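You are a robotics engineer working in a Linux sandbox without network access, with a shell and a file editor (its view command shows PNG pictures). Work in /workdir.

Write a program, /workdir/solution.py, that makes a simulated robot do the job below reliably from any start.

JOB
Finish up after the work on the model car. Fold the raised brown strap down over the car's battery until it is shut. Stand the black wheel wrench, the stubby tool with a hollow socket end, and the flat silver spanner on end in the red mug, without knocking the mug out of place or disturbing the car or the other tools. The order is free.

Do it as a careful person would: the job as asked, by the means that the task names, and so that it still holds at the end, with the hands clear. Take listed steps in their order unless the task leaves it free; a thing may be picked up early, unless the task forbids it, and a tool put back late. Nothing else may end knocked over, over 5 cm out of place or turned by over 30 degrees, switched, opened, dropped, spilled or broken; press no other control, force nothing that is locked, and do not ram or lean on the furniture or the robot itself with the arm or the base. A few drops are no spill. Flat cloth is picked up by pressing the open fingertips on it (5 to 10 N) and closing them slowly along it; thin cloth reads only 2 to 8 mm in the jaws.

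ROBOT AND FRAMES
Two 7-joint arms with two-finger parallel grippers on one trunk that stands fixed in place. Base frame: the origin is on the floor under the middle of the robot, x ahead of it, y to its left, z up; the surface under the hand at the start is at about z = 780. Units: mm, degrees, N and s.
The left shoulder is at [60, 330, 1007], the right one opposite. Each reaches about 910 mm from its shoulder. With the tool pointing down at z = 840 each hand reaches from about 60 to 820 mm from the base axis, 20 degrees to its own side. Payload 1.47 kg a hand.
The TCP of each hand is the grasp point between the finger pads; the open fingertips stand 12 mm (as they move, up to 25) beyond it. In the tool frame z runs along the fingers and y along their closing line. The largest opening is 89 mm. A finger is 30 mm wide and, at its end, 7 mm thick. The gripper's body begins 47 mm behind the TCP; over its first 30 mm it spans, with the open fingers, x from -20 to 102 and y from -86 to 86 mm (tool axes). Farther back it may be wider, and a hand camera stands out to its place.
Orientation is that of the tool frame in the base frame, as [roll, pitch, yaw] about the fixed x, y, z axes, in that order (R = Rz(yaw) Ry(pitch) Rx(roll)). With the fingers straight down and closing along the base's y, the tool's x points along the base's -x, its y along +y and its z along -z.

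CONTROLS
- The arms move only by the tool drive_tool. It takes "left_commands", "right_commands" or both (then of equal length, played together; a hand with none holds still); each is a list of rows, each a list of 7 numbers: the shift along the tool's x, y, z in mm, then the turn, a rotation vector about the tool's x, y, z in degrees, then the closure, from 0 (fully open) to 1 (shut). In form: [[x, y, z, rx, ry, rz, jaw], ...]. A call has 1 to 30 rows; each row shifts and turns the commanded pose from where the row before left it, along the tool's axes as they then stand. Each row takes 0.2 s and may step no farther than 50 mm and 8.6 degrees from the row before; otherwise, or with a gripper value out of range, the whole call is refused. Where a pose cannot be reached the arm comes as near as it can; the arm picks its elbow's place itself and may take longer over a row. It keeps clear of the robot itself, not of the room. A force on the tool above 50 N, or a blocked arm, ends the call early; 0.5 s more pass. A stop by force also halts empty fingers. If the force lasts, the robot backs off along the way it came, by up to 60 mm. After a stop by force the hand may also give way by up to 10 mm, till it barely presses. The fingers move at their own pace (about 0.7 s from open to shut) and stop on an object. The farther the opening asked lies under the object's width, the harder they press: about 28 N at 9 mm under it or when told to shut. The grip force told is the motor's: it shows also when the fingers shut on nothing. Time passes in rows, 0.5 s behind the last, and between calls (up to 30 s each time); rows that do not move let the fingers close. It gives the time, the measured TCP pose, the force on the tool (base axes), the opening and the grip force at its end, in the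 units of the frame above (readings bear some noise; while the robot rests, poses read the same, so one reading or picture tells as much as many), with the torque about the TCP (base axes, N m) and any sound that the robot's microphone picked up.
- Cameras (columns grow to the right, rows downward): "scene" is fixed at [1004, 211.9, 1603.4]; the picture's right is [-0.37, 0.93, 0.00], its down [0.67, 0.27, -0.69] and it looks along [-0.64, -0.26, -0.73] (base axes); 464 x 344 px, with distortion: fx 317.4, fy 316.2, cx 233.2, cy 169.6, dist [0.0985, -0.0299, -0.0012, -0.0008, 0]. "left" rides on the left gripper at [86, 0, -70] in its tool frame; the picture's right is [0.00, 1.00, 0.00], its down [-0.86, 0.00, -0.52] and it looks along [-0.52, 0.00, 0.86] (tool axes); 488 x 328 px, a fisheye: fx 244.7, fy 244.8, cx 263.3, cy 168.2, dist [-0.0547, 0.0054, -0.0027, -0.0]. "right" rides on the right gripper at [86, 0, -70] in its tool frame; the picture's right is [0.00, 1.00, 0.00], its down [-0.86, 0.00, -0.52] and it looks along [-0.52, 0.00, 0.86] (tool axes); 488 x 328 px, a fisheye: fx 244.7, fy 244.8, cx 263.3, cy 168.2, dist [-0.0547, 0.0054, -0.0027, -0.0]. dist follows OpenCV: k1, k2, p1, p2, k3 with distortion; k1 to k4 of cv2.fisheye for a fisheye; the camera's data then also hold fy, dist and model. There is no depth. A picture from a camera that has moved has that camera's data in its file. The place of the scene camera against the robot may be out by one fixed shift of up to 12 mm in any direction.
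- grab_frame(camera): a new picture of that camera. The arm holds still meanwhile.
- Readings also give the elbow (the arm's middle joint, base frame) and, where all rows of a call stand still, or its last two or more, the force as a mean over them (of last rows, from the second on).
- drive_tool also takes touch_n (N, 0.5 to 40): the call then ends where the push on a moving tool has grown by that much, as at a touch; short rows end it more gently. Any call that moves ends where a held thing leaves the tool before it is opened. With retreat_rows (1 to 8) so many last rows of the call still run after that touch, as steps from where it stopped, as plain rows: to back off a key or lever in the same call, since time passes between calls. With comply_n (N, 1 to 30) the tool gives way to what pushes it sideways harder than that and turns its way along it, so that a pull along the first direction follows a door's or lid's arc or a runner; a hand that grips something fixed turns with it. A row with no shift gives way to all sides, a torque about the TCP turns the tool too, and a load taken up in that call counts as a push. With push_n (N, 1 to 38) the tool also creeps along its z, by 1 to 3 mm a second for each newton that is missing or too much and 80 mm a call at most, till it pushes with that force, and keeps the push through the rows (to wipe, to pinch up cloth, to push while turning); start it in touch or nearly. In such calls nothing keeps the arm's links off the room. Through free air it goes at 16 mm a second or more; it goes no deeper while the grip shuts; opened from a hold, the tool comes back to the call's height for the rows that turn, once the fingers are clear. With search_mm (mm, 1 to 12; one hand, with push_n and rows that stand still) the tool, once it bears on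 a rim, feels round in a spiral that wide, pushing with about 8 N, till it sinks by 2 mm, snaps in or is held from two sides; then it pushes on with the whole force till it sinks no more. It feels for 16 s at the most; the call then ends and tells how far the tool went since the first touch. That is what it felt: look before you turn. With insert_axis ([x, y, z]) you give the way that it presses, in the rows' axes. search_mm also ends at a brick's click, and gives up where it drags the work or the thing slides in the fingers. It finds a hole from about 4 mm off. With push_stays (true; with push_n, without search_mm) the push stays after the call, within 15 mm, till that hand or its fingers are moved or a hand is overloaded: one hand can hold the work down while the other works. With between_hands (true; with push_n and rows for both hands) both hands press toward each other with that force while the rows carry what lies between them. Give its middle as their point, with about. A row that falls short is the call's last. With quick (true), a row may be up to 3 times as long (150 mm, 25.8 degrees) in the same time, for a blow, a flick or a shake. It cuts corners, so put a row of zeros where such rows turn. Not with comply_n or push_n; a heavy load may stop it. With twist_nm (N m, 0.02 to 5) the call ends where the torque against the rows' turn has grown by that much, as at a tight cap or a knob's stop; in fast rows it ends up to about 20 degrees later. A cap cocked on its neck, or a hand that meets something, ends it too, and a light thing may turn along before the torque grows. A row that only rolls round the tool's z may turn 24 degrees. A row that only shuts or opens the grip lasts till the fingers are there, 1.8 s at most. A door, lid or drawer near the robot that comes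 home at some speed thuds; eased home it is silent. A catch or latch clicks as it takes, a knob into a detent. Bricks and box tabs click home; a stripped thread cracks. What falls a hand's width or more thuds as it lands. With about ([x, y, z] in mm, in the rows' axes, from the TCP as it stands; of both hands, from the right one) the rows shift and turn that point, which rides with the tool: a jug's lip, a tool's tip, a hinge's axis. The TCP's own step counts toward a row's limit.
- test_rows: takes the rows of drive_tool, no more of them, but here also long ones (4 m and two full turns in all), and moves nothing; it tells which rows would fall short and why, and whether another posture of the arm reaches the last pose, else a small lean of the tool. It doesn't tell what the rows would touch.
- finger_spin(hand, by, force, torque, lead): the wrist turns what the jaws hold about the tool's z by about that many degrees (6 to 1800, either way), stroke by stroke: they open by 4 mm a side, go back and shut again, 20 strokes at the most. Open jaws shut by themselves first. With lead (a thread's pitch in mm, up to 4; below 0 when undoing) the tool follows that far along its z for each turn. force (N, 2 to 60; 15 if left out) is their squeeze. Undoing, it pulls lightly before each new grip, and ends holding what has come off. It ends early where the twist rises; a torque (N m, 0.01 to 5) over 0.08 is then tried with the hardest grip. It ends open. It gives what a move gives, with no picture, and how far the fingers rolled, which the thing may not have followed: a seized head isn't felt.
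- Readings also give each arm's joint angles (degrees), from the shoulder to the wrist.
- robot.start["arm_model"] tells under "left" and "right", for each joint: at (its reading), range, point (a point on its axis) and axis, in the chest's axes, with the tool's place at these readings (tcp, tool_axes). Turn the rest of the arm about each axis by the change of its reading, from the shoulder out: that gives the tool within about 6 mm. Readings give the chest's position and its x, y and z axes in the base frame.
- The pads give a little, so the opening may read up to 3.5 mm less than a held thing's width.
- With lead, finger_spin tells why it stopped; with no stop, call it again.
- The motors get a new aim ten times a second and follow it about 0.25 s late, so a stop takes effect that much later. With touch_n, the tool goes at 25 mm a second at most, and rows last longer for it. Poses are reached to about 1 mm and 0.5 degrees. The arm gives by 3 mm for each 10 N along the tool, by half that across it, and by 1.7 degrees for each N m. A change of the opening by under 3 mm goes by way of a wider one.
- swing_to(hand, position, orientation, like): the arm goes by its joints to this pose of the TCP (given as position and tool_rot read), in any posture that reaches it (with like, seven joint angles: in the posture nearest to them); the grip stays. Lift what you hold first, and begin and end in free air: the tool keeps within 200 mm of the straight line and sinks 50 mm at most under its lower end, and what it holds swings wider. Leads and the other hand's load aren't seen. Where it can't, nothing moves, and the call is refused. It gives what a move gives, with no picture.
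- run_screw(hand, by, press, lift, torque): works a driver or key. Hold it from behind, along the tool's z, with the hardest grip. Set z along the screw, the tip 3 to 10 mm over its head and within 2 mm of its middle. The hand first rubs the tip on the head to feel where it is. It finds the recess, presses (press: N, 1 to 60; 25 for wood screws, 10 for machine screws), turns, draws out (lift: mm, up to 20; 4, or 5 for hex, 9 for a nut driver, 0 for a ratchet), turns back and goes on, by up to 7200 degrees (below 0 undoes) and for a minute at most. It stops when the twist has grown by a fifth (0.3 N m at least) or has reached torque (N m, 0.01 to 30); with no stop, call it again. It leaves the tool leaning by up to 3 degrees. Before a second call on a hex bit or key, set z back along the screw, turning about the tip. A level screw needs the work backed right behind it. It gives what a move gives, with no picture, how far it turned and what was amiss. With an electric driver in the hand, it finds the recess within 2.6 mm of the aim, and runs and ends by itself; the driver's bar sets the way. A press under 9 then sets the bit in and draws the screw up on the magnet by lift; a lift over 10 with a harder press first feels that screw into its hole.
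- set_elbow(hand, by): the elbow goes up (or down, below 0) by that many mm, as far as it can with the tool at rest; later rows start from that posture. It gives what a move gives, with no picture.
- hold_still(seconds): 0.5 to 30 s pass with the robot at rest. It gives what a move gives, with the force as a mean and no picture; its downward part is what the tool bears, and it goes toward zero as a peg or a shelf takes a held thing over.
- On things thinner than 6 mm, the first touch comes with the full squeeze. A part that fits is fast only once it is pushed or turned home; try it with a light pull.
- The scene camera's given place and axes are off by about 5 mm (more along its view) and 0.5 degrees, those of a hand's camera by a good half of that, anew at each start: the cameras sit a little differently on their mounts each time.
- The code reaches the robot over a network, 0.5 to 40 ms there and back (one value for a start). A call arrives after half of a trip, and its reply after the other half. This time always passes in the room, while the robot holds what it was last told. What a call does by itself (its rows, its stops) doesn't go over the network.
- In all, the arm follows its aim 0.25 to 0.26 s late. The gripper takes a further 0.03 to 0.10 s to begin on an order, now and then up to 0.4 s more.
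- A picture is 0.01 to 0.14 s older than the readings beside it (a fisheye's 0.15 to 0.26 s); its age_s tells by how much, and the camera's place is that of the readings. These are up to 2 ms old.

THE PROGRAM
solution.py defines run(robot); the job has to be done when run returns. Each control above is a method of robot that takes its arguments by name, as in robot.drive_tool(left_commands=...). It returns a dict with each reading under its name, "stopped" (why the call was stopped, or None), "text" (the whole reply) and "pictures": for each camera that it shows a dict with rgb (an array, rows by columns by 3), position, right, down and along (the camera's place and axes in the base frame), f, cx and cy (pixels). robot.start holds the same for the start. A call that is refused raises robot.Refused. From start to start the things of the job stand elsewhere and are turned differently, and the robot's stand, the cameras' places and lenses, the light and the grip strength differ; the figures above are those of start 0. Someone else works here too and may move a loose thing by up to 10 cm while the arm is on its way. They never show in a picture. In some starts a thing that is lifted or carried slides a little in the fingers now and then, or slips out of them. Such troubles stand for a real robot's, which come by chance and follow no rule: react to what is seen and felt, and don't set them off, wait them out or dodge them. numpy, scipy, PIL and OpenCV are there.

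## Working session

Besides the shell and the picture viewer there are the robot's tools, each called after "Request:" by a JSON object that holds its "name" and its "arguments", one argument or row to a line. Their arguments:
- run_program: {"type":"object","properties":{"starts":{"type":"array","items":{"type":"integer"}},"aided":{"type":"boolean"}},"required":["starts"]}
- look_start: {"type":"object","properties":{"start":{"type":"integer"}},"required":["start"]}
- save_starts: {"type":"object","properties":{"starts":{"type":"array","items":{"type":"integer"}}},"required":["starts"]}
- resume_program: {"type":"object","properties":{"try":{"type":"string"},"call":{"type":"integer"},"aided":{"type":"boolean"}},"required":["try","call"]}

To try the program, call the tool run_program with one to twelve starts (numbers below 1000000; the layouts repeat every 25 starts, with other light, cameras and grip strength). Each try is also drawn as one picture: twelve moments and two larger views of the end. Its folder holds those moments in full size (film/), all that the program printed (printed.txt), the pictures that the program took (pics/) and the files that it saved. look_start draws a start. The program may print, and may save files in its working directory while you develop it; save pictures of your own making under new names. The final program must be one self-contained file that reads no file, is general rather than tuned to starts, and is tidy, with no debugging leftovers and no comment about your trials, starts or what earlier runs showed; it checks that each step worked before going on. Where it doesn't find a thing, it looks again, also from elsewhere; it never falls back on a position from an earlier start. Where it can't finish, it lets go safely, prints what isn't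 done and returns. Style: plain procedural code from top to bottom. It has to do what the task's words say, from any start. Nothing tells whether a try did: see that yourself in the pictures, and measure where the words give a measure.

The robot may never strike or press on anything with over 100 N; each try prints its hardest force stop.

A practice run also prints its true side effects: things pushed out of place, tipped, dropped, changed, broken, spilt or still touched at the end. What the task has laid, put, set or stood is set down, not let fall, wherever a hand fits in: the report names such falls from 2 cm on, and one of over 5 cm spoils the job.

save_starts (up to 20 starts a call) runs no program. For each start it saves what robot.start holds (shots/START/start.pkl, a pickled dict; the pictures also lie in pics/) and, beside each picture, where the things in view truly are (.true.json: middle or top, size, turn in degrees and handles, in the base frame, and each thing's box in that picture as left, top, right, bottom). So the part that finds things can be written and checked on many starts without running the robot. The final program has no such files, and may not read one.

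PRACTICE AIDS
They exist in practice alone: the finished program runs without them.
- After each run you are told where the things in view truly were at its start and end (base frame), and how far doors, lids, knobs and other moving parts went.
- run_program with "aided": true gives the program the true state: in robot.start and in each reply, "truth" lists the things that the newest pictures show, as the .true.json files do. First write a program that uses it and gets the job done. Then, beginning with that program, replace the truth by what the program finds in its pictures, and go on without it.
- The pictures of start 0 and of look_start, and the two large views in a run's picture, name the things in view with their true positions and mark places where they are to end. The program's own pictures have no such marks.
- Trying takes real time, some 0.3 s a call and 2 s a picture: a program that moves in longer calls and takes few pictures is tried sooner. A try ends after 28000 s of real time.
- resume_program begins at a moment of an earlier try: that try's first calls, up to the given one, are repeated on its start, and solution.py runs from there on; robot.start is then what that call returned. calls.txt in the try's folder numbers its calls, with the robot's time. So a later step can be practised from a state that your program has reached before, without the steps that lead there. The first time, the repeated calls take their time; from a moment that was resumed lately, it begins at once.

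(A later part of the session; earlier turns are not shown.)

```bash
cd /workdir && cat src/c_plan.py
```

```text
# ---------------------------------------------------------------- the arm's model

def arm_model(start, hand):
    given, chest = start["arm_model"][hand], np.array(start["chest axes"]).T
    axes = unit(np.array(given["axis"]) @ chest.T)
    limits = np.array(given["range"], float)
    limits[3], limits[5] = np.clip(limits[3], 12, 164), np.clip(limits[5], -70, 155)
    model = {"at": np.array(given["at"]), "limits": limits, "axes": axes,
             "skew": np.array([np.cross(np.eye(3), axis) for axis in axes]),
             "points": np.array(given["point"]) @ chest.T + start["chest position"],
             "tcp": chest @ given["tcp"] + start["chest position"],
             "tool": Rotation.from_matrix(chest @ np.array(given["tool_axes"]).T).as_matrix()}
    model["parked"] = postures(model, PARK[hand][None], np.zeros(1))[0]
    return model


def forward(model, joints):
    """TCP, tool axes, and a point and the direction of each joint's axis, for rows of joint angles."""
    turns = np.radians(joints - model["at"])[..., None, None]
    spin, shift = np.tile(np.eye(3), (len(joints), 1, 1)), np.zeros((len(joints), 3))
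    points, axes = [], []
    for j, skew in enumerate(model["skew"]):
        points.append(spin @ model["points"][j] + shift)
        axes.append(spin @ model["axes"][j])
        spin = spin @ (np.eye(3) + np.sin(turns[:, j]) * skew + (1 - np.cos(turns[:, j])) * (skew @ skew))
        shift = points[-1] - spin @ model["points"][j]
    return spin @ model["tcp"] + shift, spin @ model["tool"], np.stack(points, 1), np.stack(axes, 1)


def solve(model, joints, poses, rounds):
    """Joint angles near the given ones for rows of hand poses, and by how much they miss."""
    goal = tool_axes(poses[:, 3], poses[:, 4])
    for _ in range(rounds):
        tcp, tool, points, axes = forward(model, joints)
        error = np.c_[(poses[:, :3] - tcp) / 300, Rotation.from_matrix(goal @ tool.transpose(0, 2, 1)).as_rotvec()]
        effect = np.concatenate([np.cross(axes, tcp[:, None] - points) / 300, axes], 2)
        change = (effect @ np.linalg.solve(effect.transpose(0, 2, 1) @ effect + 1e-3 * np.eye(6), error[..., None]))
        change = np.degrees(change[..., 0])
        joints = joints + change / np.maximum(1, np.abs(change).max(1, keepdims=True) / 20)
    return joints, 300 * np.linalg.norm(error, axis=1)


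def postures(model, poses, swivels):
    """Elbow-up joint angles for rows of hand poses, with the elbow swung aside by about the given angles."""
    joints = np.tile([0.0, 0.0, 0.0, 90.0, 0.0, 90.0, 0.0], (len(poses), 1))
    joints[:, 0] = bearing(poses[:, :3] - model["points"][0]) * np.sign(model["axes"][0, 2]) - 0.7 * swivels
    joints[:, 2] = swivels
    _, tool, _, axes = forward(model, joints)
    joints[:, 6] = wrap(poses[:, 3] - bearing(tool[:, :, 0])) * np.sign(axes[:, 6, 2])
    for share, rounds in ((0.0, 12), (0.25, 3), (0.5, 3), (0.75, 3), (1.0, 5)):
        joints, _ = solve(model, joints, poses * [1, 1, 1, 1, share], rounds)
    joints[:, ::2] = wrap(joints[:, ::2])
    return joints


def arm_spheres(model, joints):
    """Spheres [x, y, z, radius] for the upper arm, the forearm and the wrist."""
    tcp, tool, points, axes = forward(model, joints)
    back = axes[:, 4] * np.sign(((points[:, 3] - points[:, 4]) * axes[:, 4]).sum(1, keepdims=True))
    parts = [((points[:, 1] + points[:, 2]) / 2, 70), (points[:, 3], 75)]
    parts += [(points[:, 4] + length * back, 58) for length in (0, 80, 160, 240)]
    parts += [(tcp - length * tool[:, :, 2], 47) for length in (170, 215, 260)]
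    return np.stack([np.c_[centre, np.full(len(centre), radius)] for centre, radius in parts], 1)


# ---------------------------------------------------------------- what is in the way

def spheres_along(a, b, radius):
    count = max(2, int(np.linalg.norm(np.subtract(b, a)) / max(0.7 * radius, 5)) + 1)
    return np.c_[np.linspace(a, b, count), np.full(count, float(radius))]


def car_spheres(car, whole):
    """The car's wheels, posts, aerial and leads; the whole car also has its deck and its strap."""
    ring = np.array([[23, 36 * np.cos(a), AXLE_HEIGHT + 36 * np.sin(a), 27] for a in np.radians(range(0, 360, 30))])
    parts = [ring, ring + [0, WHEELBASE, 0, 0]]
    bars = [([52, -58, 170], [230, -58, 170], 18), ([145, 95, 135], [145, 35, 275], 8),
            ([91, 174, 105], [105, 178, 150], 7), ([105, 178, 150], [150, 190, 150], 7),
            ([110, 245, 110], [190, 245, 110], 35), ([70, 420, 150], [220, 420, 150], 30)]
    if whole:
        bars += [([115, -80, 75], [115, 470, 75], 50), ([60, 440, 75], [220, 440, 75], 50),
                 ([103, 27, 100], [103, 100, 225], 14)]
    parts += [spheres_along(np.add(a, BENCH * UP), np.add(b, BENCH * UP), radius) for a, b, radius in bars]
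    parts = np.vstack(parts)
    return np.c_[on_car(car, parts[:, :3]), parts[:, 3]]


def mug_spheres(scene):
    """The mug's wall, its handle wherever that may point, and the tools that stand in it."""
    centre = at_height(scene["mug"], 0.0)
    ring = centre + (MUG_RADIUS - 2) * heading(np.arange(0, 360, 7.5))
    parts = [np.c_[ring + (MUG_RIM - 2) * UP, np.full(len(ring), 2.5)],
             spheres_along(centre + (BENCH + 15) * UP, centre + (MUG_RIM - MUG_RADIUS - 3) * UP, MUG_RADIUS + 2)]
    for way in HANDLE_WAYS[~scene["handle free"]]:
        parts.append(np.c_[centre + heading(way) * HANDLE_ARC[:, :1] + HANDLE_ARC[:, 1:] * UP, np.full(5, 9.0)])
    for name, ends in scene["standing"].items():
        foot, top = centre + ends
        parts.append(spheres_along(foot, top - 6 * unit(top - foot), 13.5 if name == "wrench" else 11))
    return np.vstack(parts)


def obstacles(job, hand, but=None, whole_car=True):
    """Spheres for all that this hand must keep clear of, the rest of the robot included: its other arm is parked."""
    scene, other = job["scene"], HANDS[hand == "left"]
    tcp, model = PARK[other][:3], job["models"][other]
    parts = [arm_spheres(model, model["parked"][None])[0], spheres_along(tcp + 30 * UP, tcp + 110 * UP, 105),
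             spheres_along(*POST, 35)]
    for model in job["models"].values():
        parts.append(spheres_along(model["points"][0] - 250 * UP, model["points"][0] + 20 * UP, 75))
    if scene["car"] is not None:
        parts.append(car_spheres(scene["car"], whole_car))
    if scene["mug"] is not None:
        parts.append(mug_spheres(scene))
    parts += [spheres_along(*lying_ends(name, place), 13) for name, place in scene["lying"].items() if name != but]
    return np.vstack(parts)


def hand_gaps(poses, boxes, spheres):
    """For rows of hand poses, the least gap between the hand's boxes and the spheres."""
    gaps = np.full(len(poses), 100.0)
    if len(spheres):
        local = (spheres[:, :3] - poses[:, None, :3]) @ tool_axes(poses[:, 3], poses[:, 4])
        for low, high in boxes:
            beyond = np.maximum(np.maximum(low - local, local - high), 0)
            gaps = np.minimum(gaps, (np.sqrt((beyond * beyond).sum(-1)) - spheres[:, 3]).min(1))
    return gaps


def held_boxes(held):
    centres = held["fit"][:3] - np.linspace(10, LENGTH[held["name"]] - 10, 7)[:, None] * held_axis(held["fit"])
    return np.stack([centres - 14, centres + 14], 1)


def rate_paths(model, joints, paths, boxes, spheres):
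    """Follow many hand paths from the given joint angles.

    Gives for each its least gap (mm), its least room to a joint's limit (degrees; below 0 if the arm
    cannot follow) and how far its busiest joint turns.
    """
    gap, room, travel = np.full(len(paths), 100.0), np.full(len(paths), 180.0), np.zeros_like(joints)
    corners = box_corners(boxes[4:]).reshape(-1, 3)
    for poses in paths.transpose(1, 0, 2):
        moved, miss = solve(model, joints, poses, 5)
        travel, joints = travel + np.abs(moved - joints), moved
        spare = np.minimum(joints - model["limits"][:, 0], model["limits"][:, 1] - joints).min(1)
        room = np.minimum(room, np.where(miss < 3, spare, -miss))
        arm = arm_spheres(model, joints)[:, 2:]
        apart = np.linalg.norm(arm[:, :, None, :3] - spheres[:, :3], axis=-1) - arm[..., 3:] - spheres[:, 3]
        lowest = poses[:, 2] + (tool_axes(poses[:, 3], poses[:, 4])[:, 2] @ corners.T).min(1)
        gap = np.min([gap, apart.min((1, 2)), (arm[..., 2] - arm[..., 3]).min(1) - BENCH, lowest - BENCH,
                      hand_gaps(poses, boxes, spheres)], 0)
    return gap, room, travel.max(1)


def merit(gap, room, travel):
    """One figure for a path: more is better, and below 0 it cannot be used."""
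    good = 2 + np.minimum(gap, 20) / 20 + np.minimum(room, 20) / 20 - travel / 300
    return np.where((gap > 4) & (room > 2), good, -100.0)


def between(corners, count):
    """Paths with so many poses for each leg through rows of corner poses, given as (path, corner, 5)."""
    corners = np.asarray(corners, float)
    shares = np.arange(1, count + 1)[:, None] / count
    legs = [corners[:, k, None] + shares * (corners[:, k + 1] - corners[:, k])[:, None]
            for k in range(corners.shape[1] - 1)]
    return np.concatenate([corners[:, :1]] + legs, 1)


def rate_ways(job, hand, ways, boxes, spheres, swivels=(-50, -25, 0, 25, 50)):
    """The merit of each way (a list of corner poses), and the joint angles that it is best begun with."""
    model, count = job["models"][hand], len(swivels)
    paths = np.repeat(between(ways, 3), count, 0)
    swivels = np.tile(np.array(swivels, float), len(ways))
    joints = postures(model, paths[:, 0], swivels)
    merits = (merit(*rate_paths(model, joints, paths, boxes, spheres)) - np.abs(swivels) / 250).reshape(-1, count)
    return merits.max(1), joints.reshape(-1, count, 7)[np.arange(len(ways)), merits.argmax(1)]


# ---------------------------------------------------------------- planning the grip and the stand

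def nominal_hold(name, end, tilt):
    """How a tool sits in fingers that took it off the bench leaning by tilt; end is the end left free."""
    fit = np.array([0.0, 0.0, 0.0, tilt])
    grip = np.array([-15.0, 0, fingertip(GRIP_WIDTH[name])]) + AXIS_HEIGHT[name] * tool_axes(0, tilt)[2]
    fit[:3] = grip + REACH[name, end] * held_axis(fit)
    return {"name": name, "end": end, "grip": grip, "fit": fit}


def grip_pose(held, place):
    """The hand pose in which the tool, lying at that place, sits in the fingers as given."""
    free_end = lying_ends(held["name"], place)[(held["end"] + 1) // 2]
    return pose_with(held["fit"][:3], free_end, place[2] + 90 - 90 * held["end"], held["fit"][3])


def upright_pose(held, foot, yaw, lean=0.0):
    """The hand pose that holds the tool on end with its foot at a place, its top leaning toward the hand."""
    return pose_with(held["fit"][:3], foot, yaw, held["fit"][3] - 90 - lean)


def entry_height(scene):
    return max([MUG_RIM] + [ends[1, 2] for ends in scene["standing"].values()]) + 20


def way_to_mug(scene, held, yaw, source):
    """Poses beside the mug, on the side that the tool comes from: one to see into it, one with the tool on end."""
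    inland = (source[:2] + [BENCH_MIDDLE_X, source[1]]) / 2 - scene["mug"]
    beside = at_height(scene["mug"], entry_height(scene)) + np.copysign(100, inland @ heading(yaw + 90)[:2]) * heading(yaw + 90)
    return [pose_with(held["fit"][:3], beside + 25 * heading(yaw), yaw, -10.0), upright_pose(held, beside, yaw)]


def stand_merits(job, hand, held, source):
    """For each of STAND_YAWS, how well the arm can look into the mug and stand the tool in it."""
    scene, ways = job["scene"], []
    for yaw in STAND_YAWS:
        above = upright_pose(held, at_height(scene["mug"], entry_height(scene)), yaw)
        down = upright_pose(held, at_height(scene["mug"], MUG_FLOOR + 10), yaw, MOST_LEAN[held["name"]])
        ways.append(way_to_mug(scene, held, yaw, source) + [above, down, backed_off(down)])
    spheres = obstacles(job, hand, but=held["name"])
    spheres = spheres[np.linalg.norm(spheres[:, :2] - scene["mug"], axis=1) > MUG_RADIUS + 5]
    return rate_ways(job, hand, ways, hand_boxes(RELEASE_OPENING), spheres, (0,))[0]


def backed_off(pose):
    return pose - np.r_[65 * tool_axes(pose[3], pose[4])[:, 2], 0, 0]


def best_spot(scene, held, yaw):
    """Where in the mug (from its axis) the tool's foot goes, for this yaw; gives the spot, the lean and a merit."""
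    name = held["name"]
    spots = ground_grid((-26, 27, -26, 27), 2.0, 0.0).reshape(-1, 3)[:, :2]
    spots = spots[np.linalg.norm(spots, axis=1) < MUG_INSIDE - AXIS_HEIGHT[name] - 3]
    half = FOOT_WIDTH[name, held["end"]] / 2 - AXIS_HEIGHT[name]
    section = spots[:, None] + np.linspace(-half, half, 3)[:, None] * heading(yaw + 90)[:2]
    to_wall = MUG_INSIDE - AXIS_HEIGHT[name] - np.linalg.norm(section, axis=-1).max(1)
    gap = to_wall
    for other, ends in scene["standing"].items():
        gap = np.minimum(gap, segment_distance(section, *ends[:, :2]).min(1) - AXIS_HEIGHT[other] - AXIS_HEIGHT[name])
    ahead, aside = spots @ heading(yaw)[:2], spots @ heading(yaw + 90)[:2]
    to_rim = np.sqrt(np.maximum((MUG_INSIDE - 3) ** 2 - (np.abs(aside) + 6) ** 2, 0)) - ahead - 4
    leans = np.clip(np.degrees(np.arctan2(to_rim, MUG_RIM - MUG_FLOOR)), 0, MOST_LEAN[name])
    poses = np.array([upright_pose(held, at_height(scene["mug"] + spot, MUG_FLOOR), yaw, lean)
                      for spot, lean in zip(spots, leans)])
    hand_gap = hand_gaps(poses, hand_boxes(RELEASE_OPENING), mug_spheres(scene))
    merits = np.minimum(gap, 6) / 3 + np.minimum(hand_gap, 8) / 4
    if scene["standing"]:
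        merits += np.minimum(gap, 12) / 8 + np.minimum(ahead, 14) / 30 - np.abs(aside) / 30
    else:
        merits += spots @ scene["far side"] / 20 - np.abs(to_wall - 6) / 4
    merits = np.where((gap > 1) & (hand_gap > 0.5), merits, merits - 100)
    return spots[np.argmax(merits)], leans[np.argmax(merits)], merits.max()


def plan_stand(job, hand, held, source):
    """The yaws from which the held tool can be stood in the mug, the best first, with their merits."""
    merits = stand_merits(job, hand, held, source)
    safe = np.minimum(merits, np.minimum(np.roll(merits, 1), np.roll(merits, -1)))
    found = [(yaw, own + 0.3 * max(around, 0) + best_spot(job["scene"], held, yaw)[2])
             for yaw, own, around in zip(STAND_YAWS, merits, safe) if own > 0]
    return sorted([item for item in found if item[1] > -50], key=lambda item: -item[1])


def plan_grips(job, name, clutter):
    """The ways to take a lying tool so that it can then be stood in the mug, the best first."""
    place, plans = job["scene"]["lying"][name], []
    holds = [nominal_hold(name, end, tilt) for end in (1, -1) for tilt in TILTS]
    poses = np.array([grip_pose(held, place) for held in holds])
    openings = [GRIP_WIDTH[name] + spare for spare in (20, 10)]
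    finger_gaps = np.array([hand_gaps(poses, hand_boxes(opening), clutter) for opening in openings])
    for hand in HANDS:
        ways = [[raised(pose, LOOK_LIFT), raised(pose, 60), pose] for pose in poses]
        spheres = obstacles(job, hand, but=name)
        if place[3] == MUG_RIM:
            spheres = spheres[(spheres[:, 2] > MUG_RIM) | (np.linalg.norm(spheres[:, :2] - place[:2], axis=1) > 130)]
        merits, joints = rate_ways(job, hand, ways, hand_boxes(openings[0]), spheres)
        for k in np.flatnonzero(merits > 0):
            narrow = int(finger_gaps[0, k] < 4)
            worth = (merits[k] + np.clip(finger_gaps[narrow, k], -4, 6) / 4 - 0.3 * narrow
                     - abs(holds[k]["fit"][3] - TILTS[0]) / 25 + 0.2 * (holds[k]["end"] == -1)
                     - job["setbacks"].count((name, hand, holds[k]["end"])))
            plans.append({"hand": hand, "held": holds[k], "opening": openings[narrow], "joints": joints[k],
                          "merit": worth})
    return sorted(plans, key=lambda plan: -plan["merit"])


def plan_carry(job, hand, held, goal):
    """Ways for the hand, with the held tool, from where it is to a pose, the best first.

    Low ways are preferred, and those that keep the tool over the bare bench.
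    """
    model, start = job["models"][hand], pose_of(job, hand)
    shoulder, shares = model["points"][0], np.linspace(0, 1, 17)
    spans = np.linalg.norm(np.array([start[:2], goal[:2]]) - shoulder[:2], axis=1)
    first = bearing(start[:3] - shoulder)
    sweep, bow, paths = wrap(bearing(goal[:3] - shoulder) - first), np.sin(np.pi * shares), []
    for lift, bulge, extra, lead in itertools.product((0, 70), (0, 90, -90), (0, 360, -360), (0.0, 0.15, -0.15)):
        path = np.tile(start, (len(shares), 1))
        spread = np.interp(shares, [0, 1], spans) + bulge * bow
        path[:, :2] = shoulder[:2] + spread[:, None] * heading(first + sweep * shares)[:, :2]
        path[:, 2] = start[2] + (goal[2] - start[2]) * shares + lift * bow ** 0.5
        path[:, 3] = start[3] + (wrap(goal[3] - start[3]) + extra) * shares
        path[:, 4] = start[4] + (goal[4] - start[4]) * (shares + lead * bow)
        paths.append(path)
    paths = np.array(paths)
    boxes = np.concatenate([hand_boxes(GRIP_WIDTH[held["name"]]), held_boxes(held)])
    joints = np.tile(joints_of(job, hand), (len(paths), 1))
    gap, room, travel = rate_paths(model, joints, paths[:, 1:], boxes, obstacles(job, hand, but=held["name"]))
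    middle = paths[..., :3] + tool_axes(paths[..., 3], paths[..., 4]) @ held_ends(held, held["fit"]).mean(0)
    exposed = (np.clip(np.abs(middle[..., 0] - BENCH_MIDDLE_X) - 130, 0, 100) / 60
               + (np.linalg.norm(middle[..., :2] - job["scene"]["mug"], axis=-1) < 85))
    length = np.linalg.norm(np.diff(middle, axis=1), axis=-1).sum(1)
    merits = merit(gap - 8, room + 6, travel) - exposed.mean(1) - (length + 2 * middle[..., 2].mean(1)) / 1000
    return [paths[k, 1:] for k in np.argsort(-merits)[:3] if merits[k] > -50]


def plan_strap(job, angle):
    """The ways for a shut hand to lay the strap down, the best first."""
    car, plans = job["scene"]["car"], []
    tips = [strap_point(angle, PUSH_RADIUS, 30) + 70 * UP, strap_point(angle, PUSH_RADIUS, 30)]
    tips += [strap_point(a, PUSH_RADIUS, 5 + 7 * np.sin(np.radians(a))) for a in np.linspace(max(angle, 6), 6, 6)]
    tips = on_car(car, tips + [strap_point(0, PUSH_RADIUS, 3)]) - 2 * heading(car[2])
    corner = np.array([15.0, 0, fingertip(0)])
    styles = list(itertools.product((180, 168, 192), (-35, -25, -45, -55)))
    ways = np.array([[pose_with(corner, tip, car[2] + yaw, pitch) for tip in tips] for yaw, pitch in styles])
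    ways = np.concatenate([ways[:, :1] + np.r_[-110 * heading(car[2])[:2], 40, 0, 0], ways], 1)
    for hand in HANDS:
        merits, joints = rate_ways(job, hand, ways, hand_boxes(0), obstacles(job, hand, whole_car=False), (-25, 0, 25))
        plans += [{"hand": hand, "way": ways[k], "joints": joints[k],
                   "merit": merits[k] - abs(yaw - 180) / 60 - abs(pitch + 35) / 40 - 0.5 * (hand != job["last hand"])}
                  for k, (yaw, pitch) in enumerate(styles) if merits[k] > 0]
    return sorted(plans, key=lambda plan: -plan["merit"])
```

```bash
cd /workdir && cat src/d_act.py; cat dev/z_debug.py
```

```text
# ---------------------------------------------------------------- moving and looking

def measured(job, hand):
    reading = job["reading"]
    return (np.array(reading[hand + "_position"], float),
            Rotation.from_euler("xyz", reading[hand + "_tool_rot"], degrees=True).as_matrix())


def joints_of(job, hand):
    return np.array(job["reading"][hand + "_joint angles"], float)


def opening_of(job, hand):
    return job["reading"][hand + "_opening"]


def pose_of(job, hand):
    """The pose that the hand was last told."""
    tcp, axes = job["aim"][hand]
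    return np.r_[tcp, bearing(axes[:, 1]) + 90, np.degrees(np.arctan2(axes[2, 0], -axes[2, 2]))]


def note_aim(job, hand, poses):
    """Note which of the told poses the hand has come to; gives whether it is at one of them."""
    tcp, axes = measured(job, hand)
    told = tool_axes(poses[:, 3], poses[:, 4])
    turned = np.degrees(Rotation.from_matrix(axes.T @ told).magnitude())
    miss = np.linalg.norm(poses[:, :3] - tcp, axis=1) + 2 * turned
    k = np.argmin(miss)
    job["aim"][hand] = (poses[k, :3], told[k]) if miss[k] < 5 else (tcp, axes)
    return miss[k] < 9


def steps_along(job, hand, way, mm, degrees):
    """The poses, and the rows of drive_tool, that lead the hand through a list of poses."""
    poses = [pose_of(job, hand)]
    way = np.array(way, float)
    way[:, 3] += 360 * np.round((poses[0][3] - way[0, 3]) / 360)
    for pose in way:
        change = pose - poses[-1]
        count = int(max(np.linalg.norm(change[:3]) / mm, np.linalg.norm(change[3:]) / degrees)) + 1
        poses += list(np.linspace(poses[-1], pose, count + 1)[1:])
    rows, (tcp, axes) = [], job["aim"][hand]
    for pose in poses[1:]:
        ahead = tool_axes(pose[3], pose[4])
        turn = Rotation.from_matrix(axes.T @ ahead).as_rotvec(degrees=True)
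        rows.append(np.r_[axes.T @ (pose[:3] - tcp), turn, job["closure"][hand]].tolist())
        tcp, axes = pose[:3], ahead
    return np.array(poses), rows


def can_follow(job, hand, way):
    _, rows = steps_along(job, hand, way, 400, 30)
    return hand + " hand would fall short" not in job["robot"].test_rows(**{hand + "_commands": rows[:30]})


def drive(job, hand, way, mm=35.0, degrees=7.0, touch=None):
    """Move the hand through a list of poses; gives whether a touch of the given force ended the move."""
    poses, rows = steps_along(job, hand, way, mm, degrees)
    options = {"touch_n": touch} if touch else {}
    for first in range(0, len(rows), 30):
        job["reading"] = job["robot"].drive_tool(**{hand + "_commands": rows[first:first + 30]}, **options)
        job["heard"] += str(job["reading"].get("heard", ""))
        stopped, part = job["reading"]["stopped"], poses[first:first + 31]
        arrived = note_aim(job, hand, between([part], 12)[0] if stopped else part[-1:])
        if job["held"][hand] and opening_of(job, hand) < 3:
            raise Setback(f"the {job['held'][hand]['name']} slipped out of the fingers")
        if stopped and touch and "as much as was asked" in stopped:
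            return True
        if stopped or not arrived:
            raise Setback(stopped or f"the {hand} arm fell short of its way")
    return False


def set_fingers(job, hand, opening):
    if job["closure"][hand] != 1 - opening / FULL_OPENING:
        job["closure"][hand] = 1 - opening / FULL_OPENING
        job["reading"] = job["robot"].drive_tool(**{hand + "_commands": [[0] * 6 + [job["closure"][hand]]]})


def swing(job, hand, pose, joints):
    """Bring an empty hand up to a safe height and over to a pose, the other hand out of its way."""
    other = HANDS[hand == "left"]
    if pose is not PARK[hand] and np.linalg.norm(pose_of(job, other)[:3] - PARK[other][:3]) > 20:
        park(job, other)
    now = pose_of(job, hand)
    if now[2] < TRAVEL_HEIGHT - 15:
        drive(job, hand, [raised(now, TRAVEL_HEIGHT - now[2])])
    orientation = Rotation.from_matrix(tool_axes(pose[3], pose[4])).as_euler("xyz", degrees=True)
    try:
        job["reading"] = job["robot"].swing_to(hand=hand, position=pose[:3].tolist(), orientation=orientation.tolist(),
                                               like=joints.tolist())
    except job["robot"].Refused as refusal:
        raise Setback(f"the {hand} arm cannot swing there: {refusal}")
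    job["last hand"] = hand
    if not note_aim(job, hand, pose[None]):
        raise Setback(f"the {hand} arm did not arrive: {job['reading']['stopped']}")


def park(job, hand):
    swing(job, hand, PARK[hand], job["models"][hand]["parked"])


def view_of(job, hand, picture):
    """A picture made ready for use; open, empty fingers in it serve to place the camera better."""
    camera, opening = job["cameras"][hand], opening_of(job, hand)
    view = make_view(picture, *measured(job, hand), opening, camera)
    if opening > 30 and not job["held"][hand]:
        shift, rating = fit_camera(view, opening)
        if rating > camera["rating"]:
            camera.update(shift=camera["shift"] + shift, rating=rating)
            view["position"] = view["position"] + view["tool_axes"] @ shift
    return view


def look(job, hand):
    return view_of(job, hand, job["robot"].grab_frame(camera=hand)["pictures"][hand])


def look_along(job, ways, costs):
    """Pictures from each pose of the way that an empty hand follows best, at its cost."""
    choices = []
    for hand in HANDS:
        if not job["held"][hand]:
            merits, joints = rate_ways(job, hand, ways, hand_boxes(FULL_OPENING), obstacles(job, hand), (-25, 0, 25))
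            merits = merits - costs - np.abs(joints - joints_of(job, hand)).max(1) / 400 - 0.4 * (hand != job["last hand"])
            choices += [(merits[k], hand, ways[k], joints[k]) for k in np.flatnonzero(merits > -50)]
    if not choices:
        raise Setback("no hand gets to where it should look from")
    _, hand, way, joints = max(choices, key=lambda choice: choice[0])
    swing(job, hand, way[0], joints)
    set_fingers(job, hand, FULL_OPENING)
    views = [look(job, hand)]
    for pose in way[1:]:
        drive(job, hand, [pose])
        views.append(look(job, hand))
    return views


def over(place, yaw):
    """The hand pose for a picture of a place on the bench from above."""
    return pose_with(CAMERA, at_height(place, BENCH + 390) + 40 * heading(yaw), yaw, 12.0)


def look_over(job, place):
    return look_along(job, [[over(place, yaw)] for yaw in LOOK_YAWS], 0.0)[0]


def lookouts(job, near):
    """Pictures for a search: from over where the thing was last, then along the whole bench."""
    places = [] if near is None else [near[:2]]
    places += sorted([(400, -260), (400, 260), (330, 0), (480, -520), (480, 520), (560, 0), (250, -520), (250, 520)],
                     key=lambda place: 0 if near is None else np.hypot(*(near[:2] - place)))
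    for place in places:
        try:
            yield place, look_over(job, place)
        except Setback as setback:
            print("Skipped a look:", setback)


# ---------------------------------------------------------------- keeping track of things

def note_mug(job, view, area):
    """Look for the mug in an area of a picture; gives how far it has moved, or None if it is not seen."""
    scene = job["scene"]
    place, rating = find_mug(view, area)
    if rating < SEEN["mug"]:
        return None
    moved = np.inf if scene["mug"] is None else np.linalg.norm(place - scene["mug"])
    if moved > 15:
        scene["handle free"] = np.zeros(len(HANDLE_WAYS), bool)
    scene["mug"] = place
    scene["handle free"] |= handle_free(view, place)
    return moved


def note_tool(job, view, name, area, level):
    """Look for a lying tool in an area of a picture; gives how far it has moved, or None if it is not seen."""
    scene = job["scene"]
    place, rating = find_tool(view, name, area, scene["car"], level)
    if rating < SEEN[name]:
        return None
    before, scene["lying"][name] = scene["lying"].get(name), place
    job["last seen"][name] = place
    return np.inf if before is None else np.linalg.norm(lying_ends(name, place) - lying_ends(name, before), axis=1).max()


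def note_held(job, hand, view):
    """Measure whether the tool has slid in the fingers; gives how far its free end has shifted."""
    held = job["held"][hand]
    fit, rating = fit_held(view, held, np.arange(-14.0, 15.0, 2.0), np.arange(-12.0, 13.0, 1.5))
    if rating < SEEN_HELD[held["name"]]:
        fit, rating = fit_held(view, held, np.arange(-30.0, 21.0, 2.0), np.arange(-25.0, 46.0, 1.5))
        if rating < SEEN_HELD[held["name"]] + 0.12:
            raise Setback(f"it cannot be seen how the {held['name']} sits in the fingers")
    shift = np.linalg.norm(fit[:3] - held["fit"][:3])
    if shift > 3:
        held["fit"] = fit
    return shift


def survey(job):
    """First places of the car, the mug and the tools, from the pictures of the start."""
    scene = job["scene"]
    views = [view_of(job, hand, job["robot"].start["pictures"][hand]) for hand in HANDS]
    car, rating = find_car(views)
    if rating >= SEEN["car"]:
        scene["car"] = car
    place, rating = max((find_mug(view, BENCH_AREA) for view in views), key=lambda item: item[1])
    if rating >= SEEN["mug"]:
        scene["mug"] = place
        scene["handle free"] = np.any([handle_free(view, place) for view in views], 0)
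    for name in LENGTH:
        places = [find_tool(view, name, BENCH_AREA, scene["car"])[0] for view in views]
        ratings = np.array([[fit_lying(view, name, place)[1] for view in views] for place in places])
        best = np.argmax(ratings.max(1) + 0.5 * ratings.min(1))
        if ratings[best].max() >= SEEN[name]:
            scene["lying"][name] = places[best]


def search_mug(job):
    for place, view in lookouts(job, job["scene"]["mug"]):
        if note_mug(job, view, area_round(place, 300)) is not None:
            return
    raise Setback("the mug was not found")


def search_tool(job, name):
    """Look for a tool on the bench; on the way, keep the mug's place up to date."""
    for place, view in lookouts(job, job["last seen"].get(name)):
        note_mug(job, view, area_round(place, 250))
        if note_tool(job, view, name, area_round(place, 300), BENCH) is not None:
            return
    raise Setback(f"the {name} was not found")


def inspect_mug(job):
    """Look at the mug from above and from two sides, and note which tools stand in it or lie across it."""
    scene = job["scene"]
    for _ in range(3):
        top = at_height(scene["mug"], MUG_RIM + 230)
        ways = [[over(top, yaw)] + [pose_with(CAMERA, top + 225 * heading(yaw + turn), yaw, -10.0) for turn in (-45, 45)]
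                for yaw in LOOK_YAWS]
        views = look_along(job, ways, 0.0)
        moved = note_mug(job, views[0], area_round(scene["mug"], 150))
        if moved is None:
            search_mug(job)
        elif moved < 50 and all(np.linalg.norm(fit_mug(view, scene["mug"])[0] - scene["mug"]) < 8 for view in views[1:]):
            break
    else:
        raise Setback("the mug does not stay in one place")
    for view in views[1:]:
        scene["handle free"] |= handle_free(view, scene["mug"])
    scene["standing"] = {}
    for name in LENGTH:
        if name not in scene["lying"] or scene["lying"][name][3] == MUG_RIM:
            scene["lying"].pop(name, None)
            ends, rating = fit_standing(views, name, scene["mug"])
            across, _ = find_tool(views[0], name, area_round(scene["mug"], 50), None, MUG_RIM)
            across_rating = np.mean([fit_lying(view, name, across)[1] for view in views])
            if across_rating > max(rating, SEEN[name]):
                scene["lying"][name] = across
            elif rating >= SEEN_STANDING[name]:
                scene["standing"][name] = ends - at_height(scene["mug"], 0.0)


# ---------------------------------------------------------------- the strap

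def inspect_strap(job):
    """Look at the strap from three places and refine the car's place; gives the strap's angle."""
    scene = job["scene"]
    if scene["car"] is None:
        car, rating = find_car([look_along(job, [[pose_with(CAMERA, np.array([380, y, BENCH + 400]), 180, -10.0)]], 0.0)[0]
                                for y in (-150, 200)])
        if rating < SEEN["car"]:
            raise Setback("the car was not found")
        scene["car"] = car
    car, ways = scene["car"], []
    for back, height, pitch in ((160, 280, -8.0), (200, 260, -18.0), (250, 240, -28.0), (300, 240, -32.0)):
        cameras = on_car(car, HINGE + [[-back - 90, 60, height], [-back, -20, height], [-back, 140, height]])
        ways.append([pose_with(CAMERA, camera, car[2] + 180, pitch) for camera in cameras])
    views = look_along(job, ways, 0.3 * np.arange(len(ways)))
    hand = job["last hand"]
    drive(job, hand, [pose_of(job, hand) - np.r_[90 * heading(car[2]), 0, 0]])
    car, rating = fit_car(views, car)
    car, angle, strap_rating = fit_strap(views, car)
    if rating < SEEN["car"] or strap_rating < SEEN["strap"]:
        scene["car"] = None
        raise Setback("the strap is not seen where the car should have it")
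    scene["car"] = car
    return angle


def fold_strap(job, angle, force):
    """Lay the strap down with the shut fingertips and press it home; gives whether it was felt to shut."""
    for plan in plan_strap(job, angle)[:4]:
        hand, way = plan["hand"], plan["way"]
        swing(job, hand, way[0], plan["joints"])
        if can_follow(job, hand, way[1:]):
            break
    else:
        raise Setback("no arm can follow the strap")
    set_fingers(job, hand, 0.0)
    job["heard"] = ""
    drive(job, hand, way[1:2])
    blocked = drive(job, hand, way[2:-1], mm=5.0, touch=6.0)
    pressed = not blocked and drive(job, hand, [raised(way[-1], -9)], mm=1.0, touch=force)
    now = pose_of(job, hand)
    drive(job, hand, [raised(now, 40), np.r_[now[:2] + way[0, :2] - way[1, :2], way[0, 2:]]])
    if blocked:
        raise Setback("the fingers met something on the strap's way down")
    return "click" in job["heard"] or (pressed and now[2] < way[-1, 2] + 2)


def shut_strap(job):
    """Gives whether the strap was felt and seen to be shut."""
    felt_shut, force = False, 8.0
    for _ in range(6):
        try:
            angle = inspect_strap(job)
            if felt_shut and angle < 8:
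                return True
            felt_shut, force = fold_strap(job, angle, force), min(force + 3, 14.0)
        except Setback as setback:
            print("Strap:", setback)
            recover(job)
    return False


# ---------------------------------------------------------------- taking a tool

def choose_grip(job, name, clutter):
    for plan in plan_grips(job, name, clutter):
        if plan_stand(job, plan["hand"], plan["held"], job["scene"]["lying"][name]):
            return plan
    raise Setback(f"no way to grip the {name} is free")


def approach_tool(job, name):
    """Bring a hand over the tool, leaning along it, until what it sees from there agrees with its plan."""
< truncated lines 343-378 >
...ive(job, hand, [raised(pose, 6)], mm=4.0, touch=3.0):
        raise Setback(f"the fingers met something beside the {name}")
    if drive(job, hand, [raised(pose, -10 if level == BENCH else -2)], mm=0.8, touch=3.0):
        drive(job, hand, [raised(pose_of(job, hand), 0.2 + fingertip(GRIP_WIDTH[name]) - fingertip(plan["opening"]))])
    elif level == BENCH:
        raise Setback("the fingertips did not find the bench")
    set_fingers(job, hand, 0.0)
    fit, rating = fit_held(look(job, hand), held, np.arange(-40.0, 21.0), [0.0])
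    slide = (fit[:3] - held["fit"][:3]) @ held_axis(held["fit"])
    if abs(opening_of(job, hand) - GRIP_WIDTH[name]) > 5 or rating < SEEN_HELD[name] or abs(slide) > GRIP_PLAY[name]:
        set_fingers(job, hand, plan["opening"])
        raise Setback(f"the {name} does not sit in the fingers as it should")
    held.update(source=scene["lying"].pop(name), taken_at=pose_of(job, hand))
    held["fit"][:3] += slide * held_axis(held["fit"])
    job["held"][hand] = held
    drive(job, hand, [raised(held["taken_at"], 20)], mm=10.0)
    drive(job, hand, [raised(held["taken_at"], 120 if level == BENCH else 70)], mm=25.0)
    return hand


# ---------------------------------------------------------------- standing a tool in the mug

def carry(job, hand, goal):
    """Carry the held tool to a pose; gives whether there was a way."""
    for way in plan_carry(job, hand, job["held"][hand], goal):
        if can_follow(job, hand, way):
            drive(job, hand, way, mm=30.0, degrees=8.0)
            return True
    return False


def foot_of(job, hand):
    """Where the held tool's free end is."""
    tcp, axes = measured(job, hand)
    return tcp + axes @ job["held"][hand]["fit"][:3]


def bring_to_mug(job, hand):
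    """Carry the tool to beside the mug, until the plan suits what the camera sees from there; gives the yaw."""
    scene, held = job["scene"], job["held"][hand]
    yaws = [yaw for yaw, _ in plan_stand(job, hand, held, held["source"])]
    for _ in range(5):
        yaw = next((yaw for yaw in yaws[:6] if carry(job, hand, way_to_mug(scene, held, yaw, held["source"])[0])), None)
        if yaw is None:
            raise Setback(f"there is no way to stand the {held['name']} in the mug as it is held")
        view = look(job, hand)
        shift = note_held(job, hand, view)
        view = without_held(view, held)
        moved = note_mug(job, view, area_round(scene["mug"], 150))
        if moved is None:
            drive(job, hand, [raised(pose_of(job, hand), 90) + [0, 0, 0, 0, 25]])
            view = without_held(look(job, hand), held)
            if note_mug(job, view, area_round(scene["mug"], 250)) is None:
                raise Setback("the mug is no longer where it was")
        elif moved < 10 and shift < 10:
            return yaw
        for other in scene["standing"]:
            ends, rating = fit_standing([view], other, scene["mug"])
            if rating >= SEEN_STANDING[other]:
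                scene["standing"][other] = ends - at_height(scene["mug"], 0.0)
        yaws = [yaw for yaw, _ in plan_stand(job, hand, held, held["source"])]
    raise Setback("the mug does not stay in one place")


def lower_into_mug(job, hand, yaw):
    """Turn the tool on end and lower it into the mug; gives whether its foot bears on the mug's floor."""
    scene, held = job["scene"], job["held"][hand]

    def pose_at(height, lean=0.0):
        return upright_pose(held, at_height(scene["mug"] + spot, height), yaw, lean)

    def mug_in_place(view):
        place, rating = fit_mug(without_held(view, held), scene["mug"])
        return rating >= SEEN["mug"] and np.linalg.norm(place - scene["mug"]) < 8

    spot, lean, _ = best_spot(scene, held, yaw)
    way = [way_to_mug(scene, held, yaw, held["source"])[1], pose_at(entry_height(scene))]
    if not can_follow(job, hand, way + [pose_at(MUG_FLOOR, lean)]):
        return False
    drive(job, hand, way, mm=30.0)
    note_held(job, hand, look(job, hand))
    if drive(job, hand, [pose_at(entry_height(scene)), pose_at(MUG_RIM + 8)], mm=4.0, touch=3.0):
        return False
    view = look(job, hand)
    if not mug_in_place(view) or note_held(job, hand, view) > 12:
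        return False
    spot, lean, worth = best_spot(scene, held, yaw)
    if worth < -50 or drive(job, hand, [pose_at(MUG_RIM + 8), pose_at(MUG_FLOOR + 45)], mm=4.0, touch=3.0):
        return False
    if not mug_in_place(look(job, hand)):
        return False
    way = [pose_at(MUG_FLOOR + 45 - 37 * share, lean * share) for share in (0.33, 0.67, 1.0)]
    touched = drive(job, hand, way, mm=3.0, degrees=1.5, touch=3.0)
    touched = touched or drive(job, hand, [pose_at(MUG_FLOOR - 14, lean)], mm=0.8, touch=2.5)
    return touched and foot_of(job, hand)[2] < MUG_FLOOR + 12


def lift_tool(job, hand):
    """Raise the held tool straight up until it is clear of the mug."""
    rise = entry_height(job["scene"]) + 10 - foot_of(job, hand)[2]
    if rise > 0:
        drive(job, hand, [raised(pose_of(job, hand), rise)], mm=12.0)


def let_go(job, hand):
    job["held"][hand] = None
    set_fingers(job, hand, RELEASE_OPENING)
    clear = backed_off(pose_of(job, hand))
    drive(job, hand, [clear], mm=8.0)
    drive(job, hand, [raised(clear, max(TRAVEL_HEIGHT - clear[2], 0))])


def lay_back(job, hand):
    """Lay the held tool down where it was taken."""
    held = job["held"][hand]
    pose = np.r_[held["taken_at"][:4], held["fit"][3]]
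    lift_tool(job, hand)
    if not carry(job, hand, raised(pose, 120)):
        raise Setback(f"there is no way to lay the {held['name']} back")
    drive(job, hand, [raised(pose, 45)])
    drive(job, hand, [raised(pose, -8)], mm=2.0, touch=3.0)
    job["held"][hand] = None
    set_fingers(job, hand, RELEASE_OPENING)


def recover(job):
    """After a setback: lay down what is still held, and bring the hands up."""
    for hand in HANDS:
        try:
            if job["held"][hand] and opening_of(job, hand) >= 3:
                lay_back(job, hand)
        except Setback as setback:
            print("Laying back:", setback)
        if job["held"][hand] and opening_of(job, hand) < 3:
            job["last seen"][job["held"][hand]["name"]] = pose_of(job, hand)
            job["held"][hand] = None
        for _ in range(3):
            now = pose_of(job, hand)
            try:
                if now[2] < TRAVEL_HEIGHT - 15:
                    drive(job, hand, [raised(now, min(40, TRAVEL_HEIGHT - now[2]))], mm=10.0)
                    drive(job, hand, [raised(now, TRAVEL_HEIGHT - now[2])])
            except Setback as setback:
                print("Raising the hand:", setback)


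def choose_far_side(job):
    """The side of the mug that the spanner's hand is least likely to come from: there the wrench goes."""
    scene = job["scene"]
    source = scene["lying"].get("spanner", np.array([BENCH_MIDDLE_X, 300.0]))
    merits = np.maximum(stand_merits(job, HANDS[int(source[1] < -100)], nominal_hold("spanner", -1, TILTS[0]), source), 0)
    merits = sum(np.roll(merits, shift) for shift in range(-2, 3))
    scene["far side"] = -heading(STAND_YAWS[np.argmax(merits)])[:2]


def stand_tool(job, name):
    scene = job["scene"]
    if scene["mug"] is None:
        search_mug(job)
    if name not in scene["lying"]:
        search_tool(job, name)
    if not scene["standing"]:
        choose_far_side(job)
    hand = take_tool(job, name)
    for _ in range(4):
        if lower_into_mug(job, hand, bring_to_mug(job, hand)):
            let_go(job, hand)
            return
        print(f"The {name} did not go into the mug as planned; looking again.")
        lift_tool(job, hand)
    raise Setback(f"the {name} does not go into the mug")


def stand_tools(job):
    """Stand the tools in the mug, the wrench first, until both are seen there or have had their tries."""
    scene, tries = job["scene"], dict.fromkeys(LENGTH, 0)
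    while True:
        left = [name for name in LENGTH if name not in scene["standing"] and tries[name] < MOST_TRIES]
        if not left:
            return
        tries[left[0]] += 1
        for step in (stand_tool, check_tool):
            try:
                step(job, left[0])
            except Setback as setback:
                print(f"{left[0].capitalize()}:", setback)
                recover(job)


def check_tool(job, name):
    if name not in job["scene"]["lying"] and job["scene"]["mug"] is not None:
        inspect_mug(job)


# ---------------------------------------------------------------- the job

def run(robot):
    job = {"robot": robot, "reading": robot.start, "models": {hand: arm_model(robot.start, hand) for hand in HANDS},
           "cameras": {hand: {"shift": np.zeros(3), "rating": SEEN["fingers"]} for hand in HANDS},
           "closure": dict.fromkeys(HANDS, 0.0), "held": dict.fromkeys(HANDS), "heard": "", "last hand": "right",
           "last seen": {}, "setbacks": [],
           "scene": {"car": None, "mug": None, "handle free": None, "far side": None, "lying": {}, "standing": {}}}
    job["aim"] = {hand: measured(job, hand) for hand in HANDS}
    survey(job)

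    missing = [] if shut_strap(job) else ["the strap is not shut"]
    stand_tools(job)
    missing += [f"the {name} does not stand in the mug" for name in LENGTH if name not in job["scene"]["standing"]]

    try:
        park(job, job["last hand"])
    except Setback as setback:
        print("Parking:", setback)
    print("Not done: " + "; ".join(missing) + "." if missing else "The strap is shut and both tools stand in the mug.")


# ======== development logging
import pickle as _pk, time as _tm, traceback as _tb
np.set_printoptions(precision=1, suppress=True, linewidth=170)
_D = {"truth": {}, "n": 0, "t": 0.0, "calls": 0, "log": []}
_TN = {"wrench": "wheel wrench", "spanner": "spanner"}


class _Spy:
    def __init__(self, robot):
        self._r = robot
        self.start, self.Refused = robot.start, robot.Refused
        self._take(robot.start)

    def _take(self, r):
        for t in r.get("truth") or []:
            _D["truth"][t["name"]] = dict(t, seen_at=_D["calls"])
        _D["t"] = r.get("time", _D["t"])

    def __getattr__(self, name):
        f = getattr(self._r, name)

        def g(**k):
            r = f(**k)
            _D["calls"] += 1
            self._take(r)
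            if name == "grab_frame":
                _D["n"] += 1
                _D["rgb"] = r["pictures"][k["camera"]]["rgb"]
            if r.get("stopped") and "as much as" not in r["stopped"]:
                _P("   STOP", name, r["stopped"][:200])
            if r.get("heard"):
                _P("   HEARD", r["heard"])
            return r
        return g


def _P(*a):
    print(f"[{_D['calls']:3d} {_D['t']:5.0f}s]", *a, flush=True)


def _true_mug():
    t = _D["truth"].get("mug")
    return None if t is None else np.array(t["centre"][:2]) - 18.6 * heading(t["yaw"])[:2]


def _wrap(name, after):
    f = globals()[name]

    def g(*a, **k):
        t0 = _tm.process_time()
        r = f(*a, **k)
        after(r, _tm.process_time() - t0, *a, **k)
        return r
    globals()[name] = g


def _after_look(view, dt, job, hand, *a, **k):
    view["n"] = _D["n"]
    if job["cameras"][hand]["rating"] != _D.get("cam" + hand):
        _D["cam" + hand] = job["cameras"][hand]["rating"]
        _P(f"  camera {hand} {job['cameras'][hand]['shift']} r={_D['cam' + hand]:.2f}")
    small = {k: v for k, v in view.items() if k != "planes"}
    _pk.dump({"view": small, "rgb": _D["rgb"], "opening": opening_of(job, hand), "hand": hand, "truth": _D["truth"], "calls": _D["calls"],
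              "held": job["held"][hand], "camera": job["cameras"][hand], "scene": job["scene"]}, open(f"v{_D['n']:03d}.pkl", "wb"))


def _after_tool(r, dt, view, name, *a, **k):
    t = _D["truth"].get(_TN[name])
    e = "" if t is None else f"err {r[0][:2] - t['centre'][:2]} {wrap(r[0][2] - t['yaw']):.1f}"
    _P(f"  v{view.get('n', 0)} find {name} {r[0]} r={r[1]:.2f} {e} {dt:.1f}s")


def _after_mug(r, dt, view, *a, **k):
    t = _true_mug()
    _P(f"  v{view.get('n', 0)} mug {r[0]} r={r[1]:.2f}", "" if t is None else f"err {r[0] - t}", f"{dt:.1f}s")


def _true_axis(t):
    return np.array(t["centre"])


def _after_held(r, dt, view, held, *a, **k):
    t = _D["truth"].get(_TN[held["name"]])
    tip, axis = r[0][:3], held_axis(r[0])
    c = view["tcp"] + view["tool_axes"] @ (tip - axis * LENGTH[held["name"]] / 2)
    e = "" if t is None else f"err(tool) {view['tool_axes'].T @ (c - t['centre'])} tilt {t.get('tilt')} true(tool) {view['tool_axes'].T @ (t['centre'] - view['tcp'])}"
    _P(f"  v{view.get('n', 0)} held {held['name']} d={r[0] - held['fit']} reach {(tip - held['grip']) @ axis:.0f} r={r[1]:.2f} {e} {dt:.1f}s")


def _after_standing(r, dt, views, name, mug, *a, **k):
    t = _D["truth"].get(_TN[name])
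    d = r[0][1] - r[0][0]
    e = "" if t is None else f"err {r[0].mean(0) - t['centre']} tilt {t.get('tilt')}"
    _P(f"  v{views[0].get('n', 0)} standing {name} foot {r[0][0][:2] - mug} lean {np.degrees(np.arccos(d[2] / np.linalg.norm(d))):.0f} to {bearing(d):.0f} r={r[1]:.2f} {e} {dt:.1f}s")


def _after_strap(r, dt, *a, **k):
    t = _D["truth"].get("left battery strap")
    e = "" if t is None else f"err {on_car(r[0], HINGE)[0] - t['pivot']} now {t.get('now')}"
    _P(f"  strap car {r[0]} angle {r[1]:.1f} r={r[2]:.2f} {e} {dt:.1f}s")


def _after_drive(r, dt, job, hand, way, mm=0, degrees=0, touch=None, **k):
    _P(f"drive {hand} -> {pose_of(job, hand)} told {np.array(way[-1])}" if r else f"drive {hand} -> {pose_of(job, hand)}", "TOUCH" if r else "",
       f"F {job['reading'][hand + '_wrist_force']} op {opening_of(job, hand)}")


_wrap("look", _after_look)
_wrap("find_tool", _after_tool)
_wrap("find_mug", _after_mug)
_fit_mug = fit_mug


def fit_mug(view, guess):
    import sys
    r = _fit_mug(view, guess)
    if sys._getframe(1).f_code.co_name != "<genexpr>" or sys._getframe(2).f_code.co_name == "inspect_mug":
        _after_mug(r, 0.0, view)
    return r


_wrap("fit_held", _after_held)
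_wrap("fit_standing", _after_standing)
_wrap("fit_strap", _after_strap)
_wrap("drive", _after_drive)
_wrap("swing", lambda r, dt, job, hand, *a, **k: _P(f"swing {hand} -> {pose_of(job, hand)} q {joints_of(job, hand)}"))
_wrap("set_fingers", lambda r, dt, job, hand, o: _P(f"fingers {hand} {o} -> {opening_of(job, hand)}"))
_wrap("best_spot", lambda r, dt, *a, **k: __import__("sys")._getframe(2).f_code.co_name == "lower_into_mug" and _P("  spot", r[0], f"lean {r[1]:.0f} worth {r[2]:.1f}"))
_wrap("choose_grip", lambda p, dt, *a, **k: _P(f"  grip {p['hand']} end {p['held']['end']} fit {p['held']['fit']} open {p['opening']} merit {p['merit']:.1f} {dt:.1f}s"))
_wrap("plan_stand", lambda p, dt, *a, **k: _P("  stand", [(int(y), round(float(m), 1)) for y, m in p[:5]], f"{dt:.1f}s"))
_run = run


def run(robot):
    try:
        _run(_Spy(robot))
    except Exception:
        print(_tb.format_exc())
```

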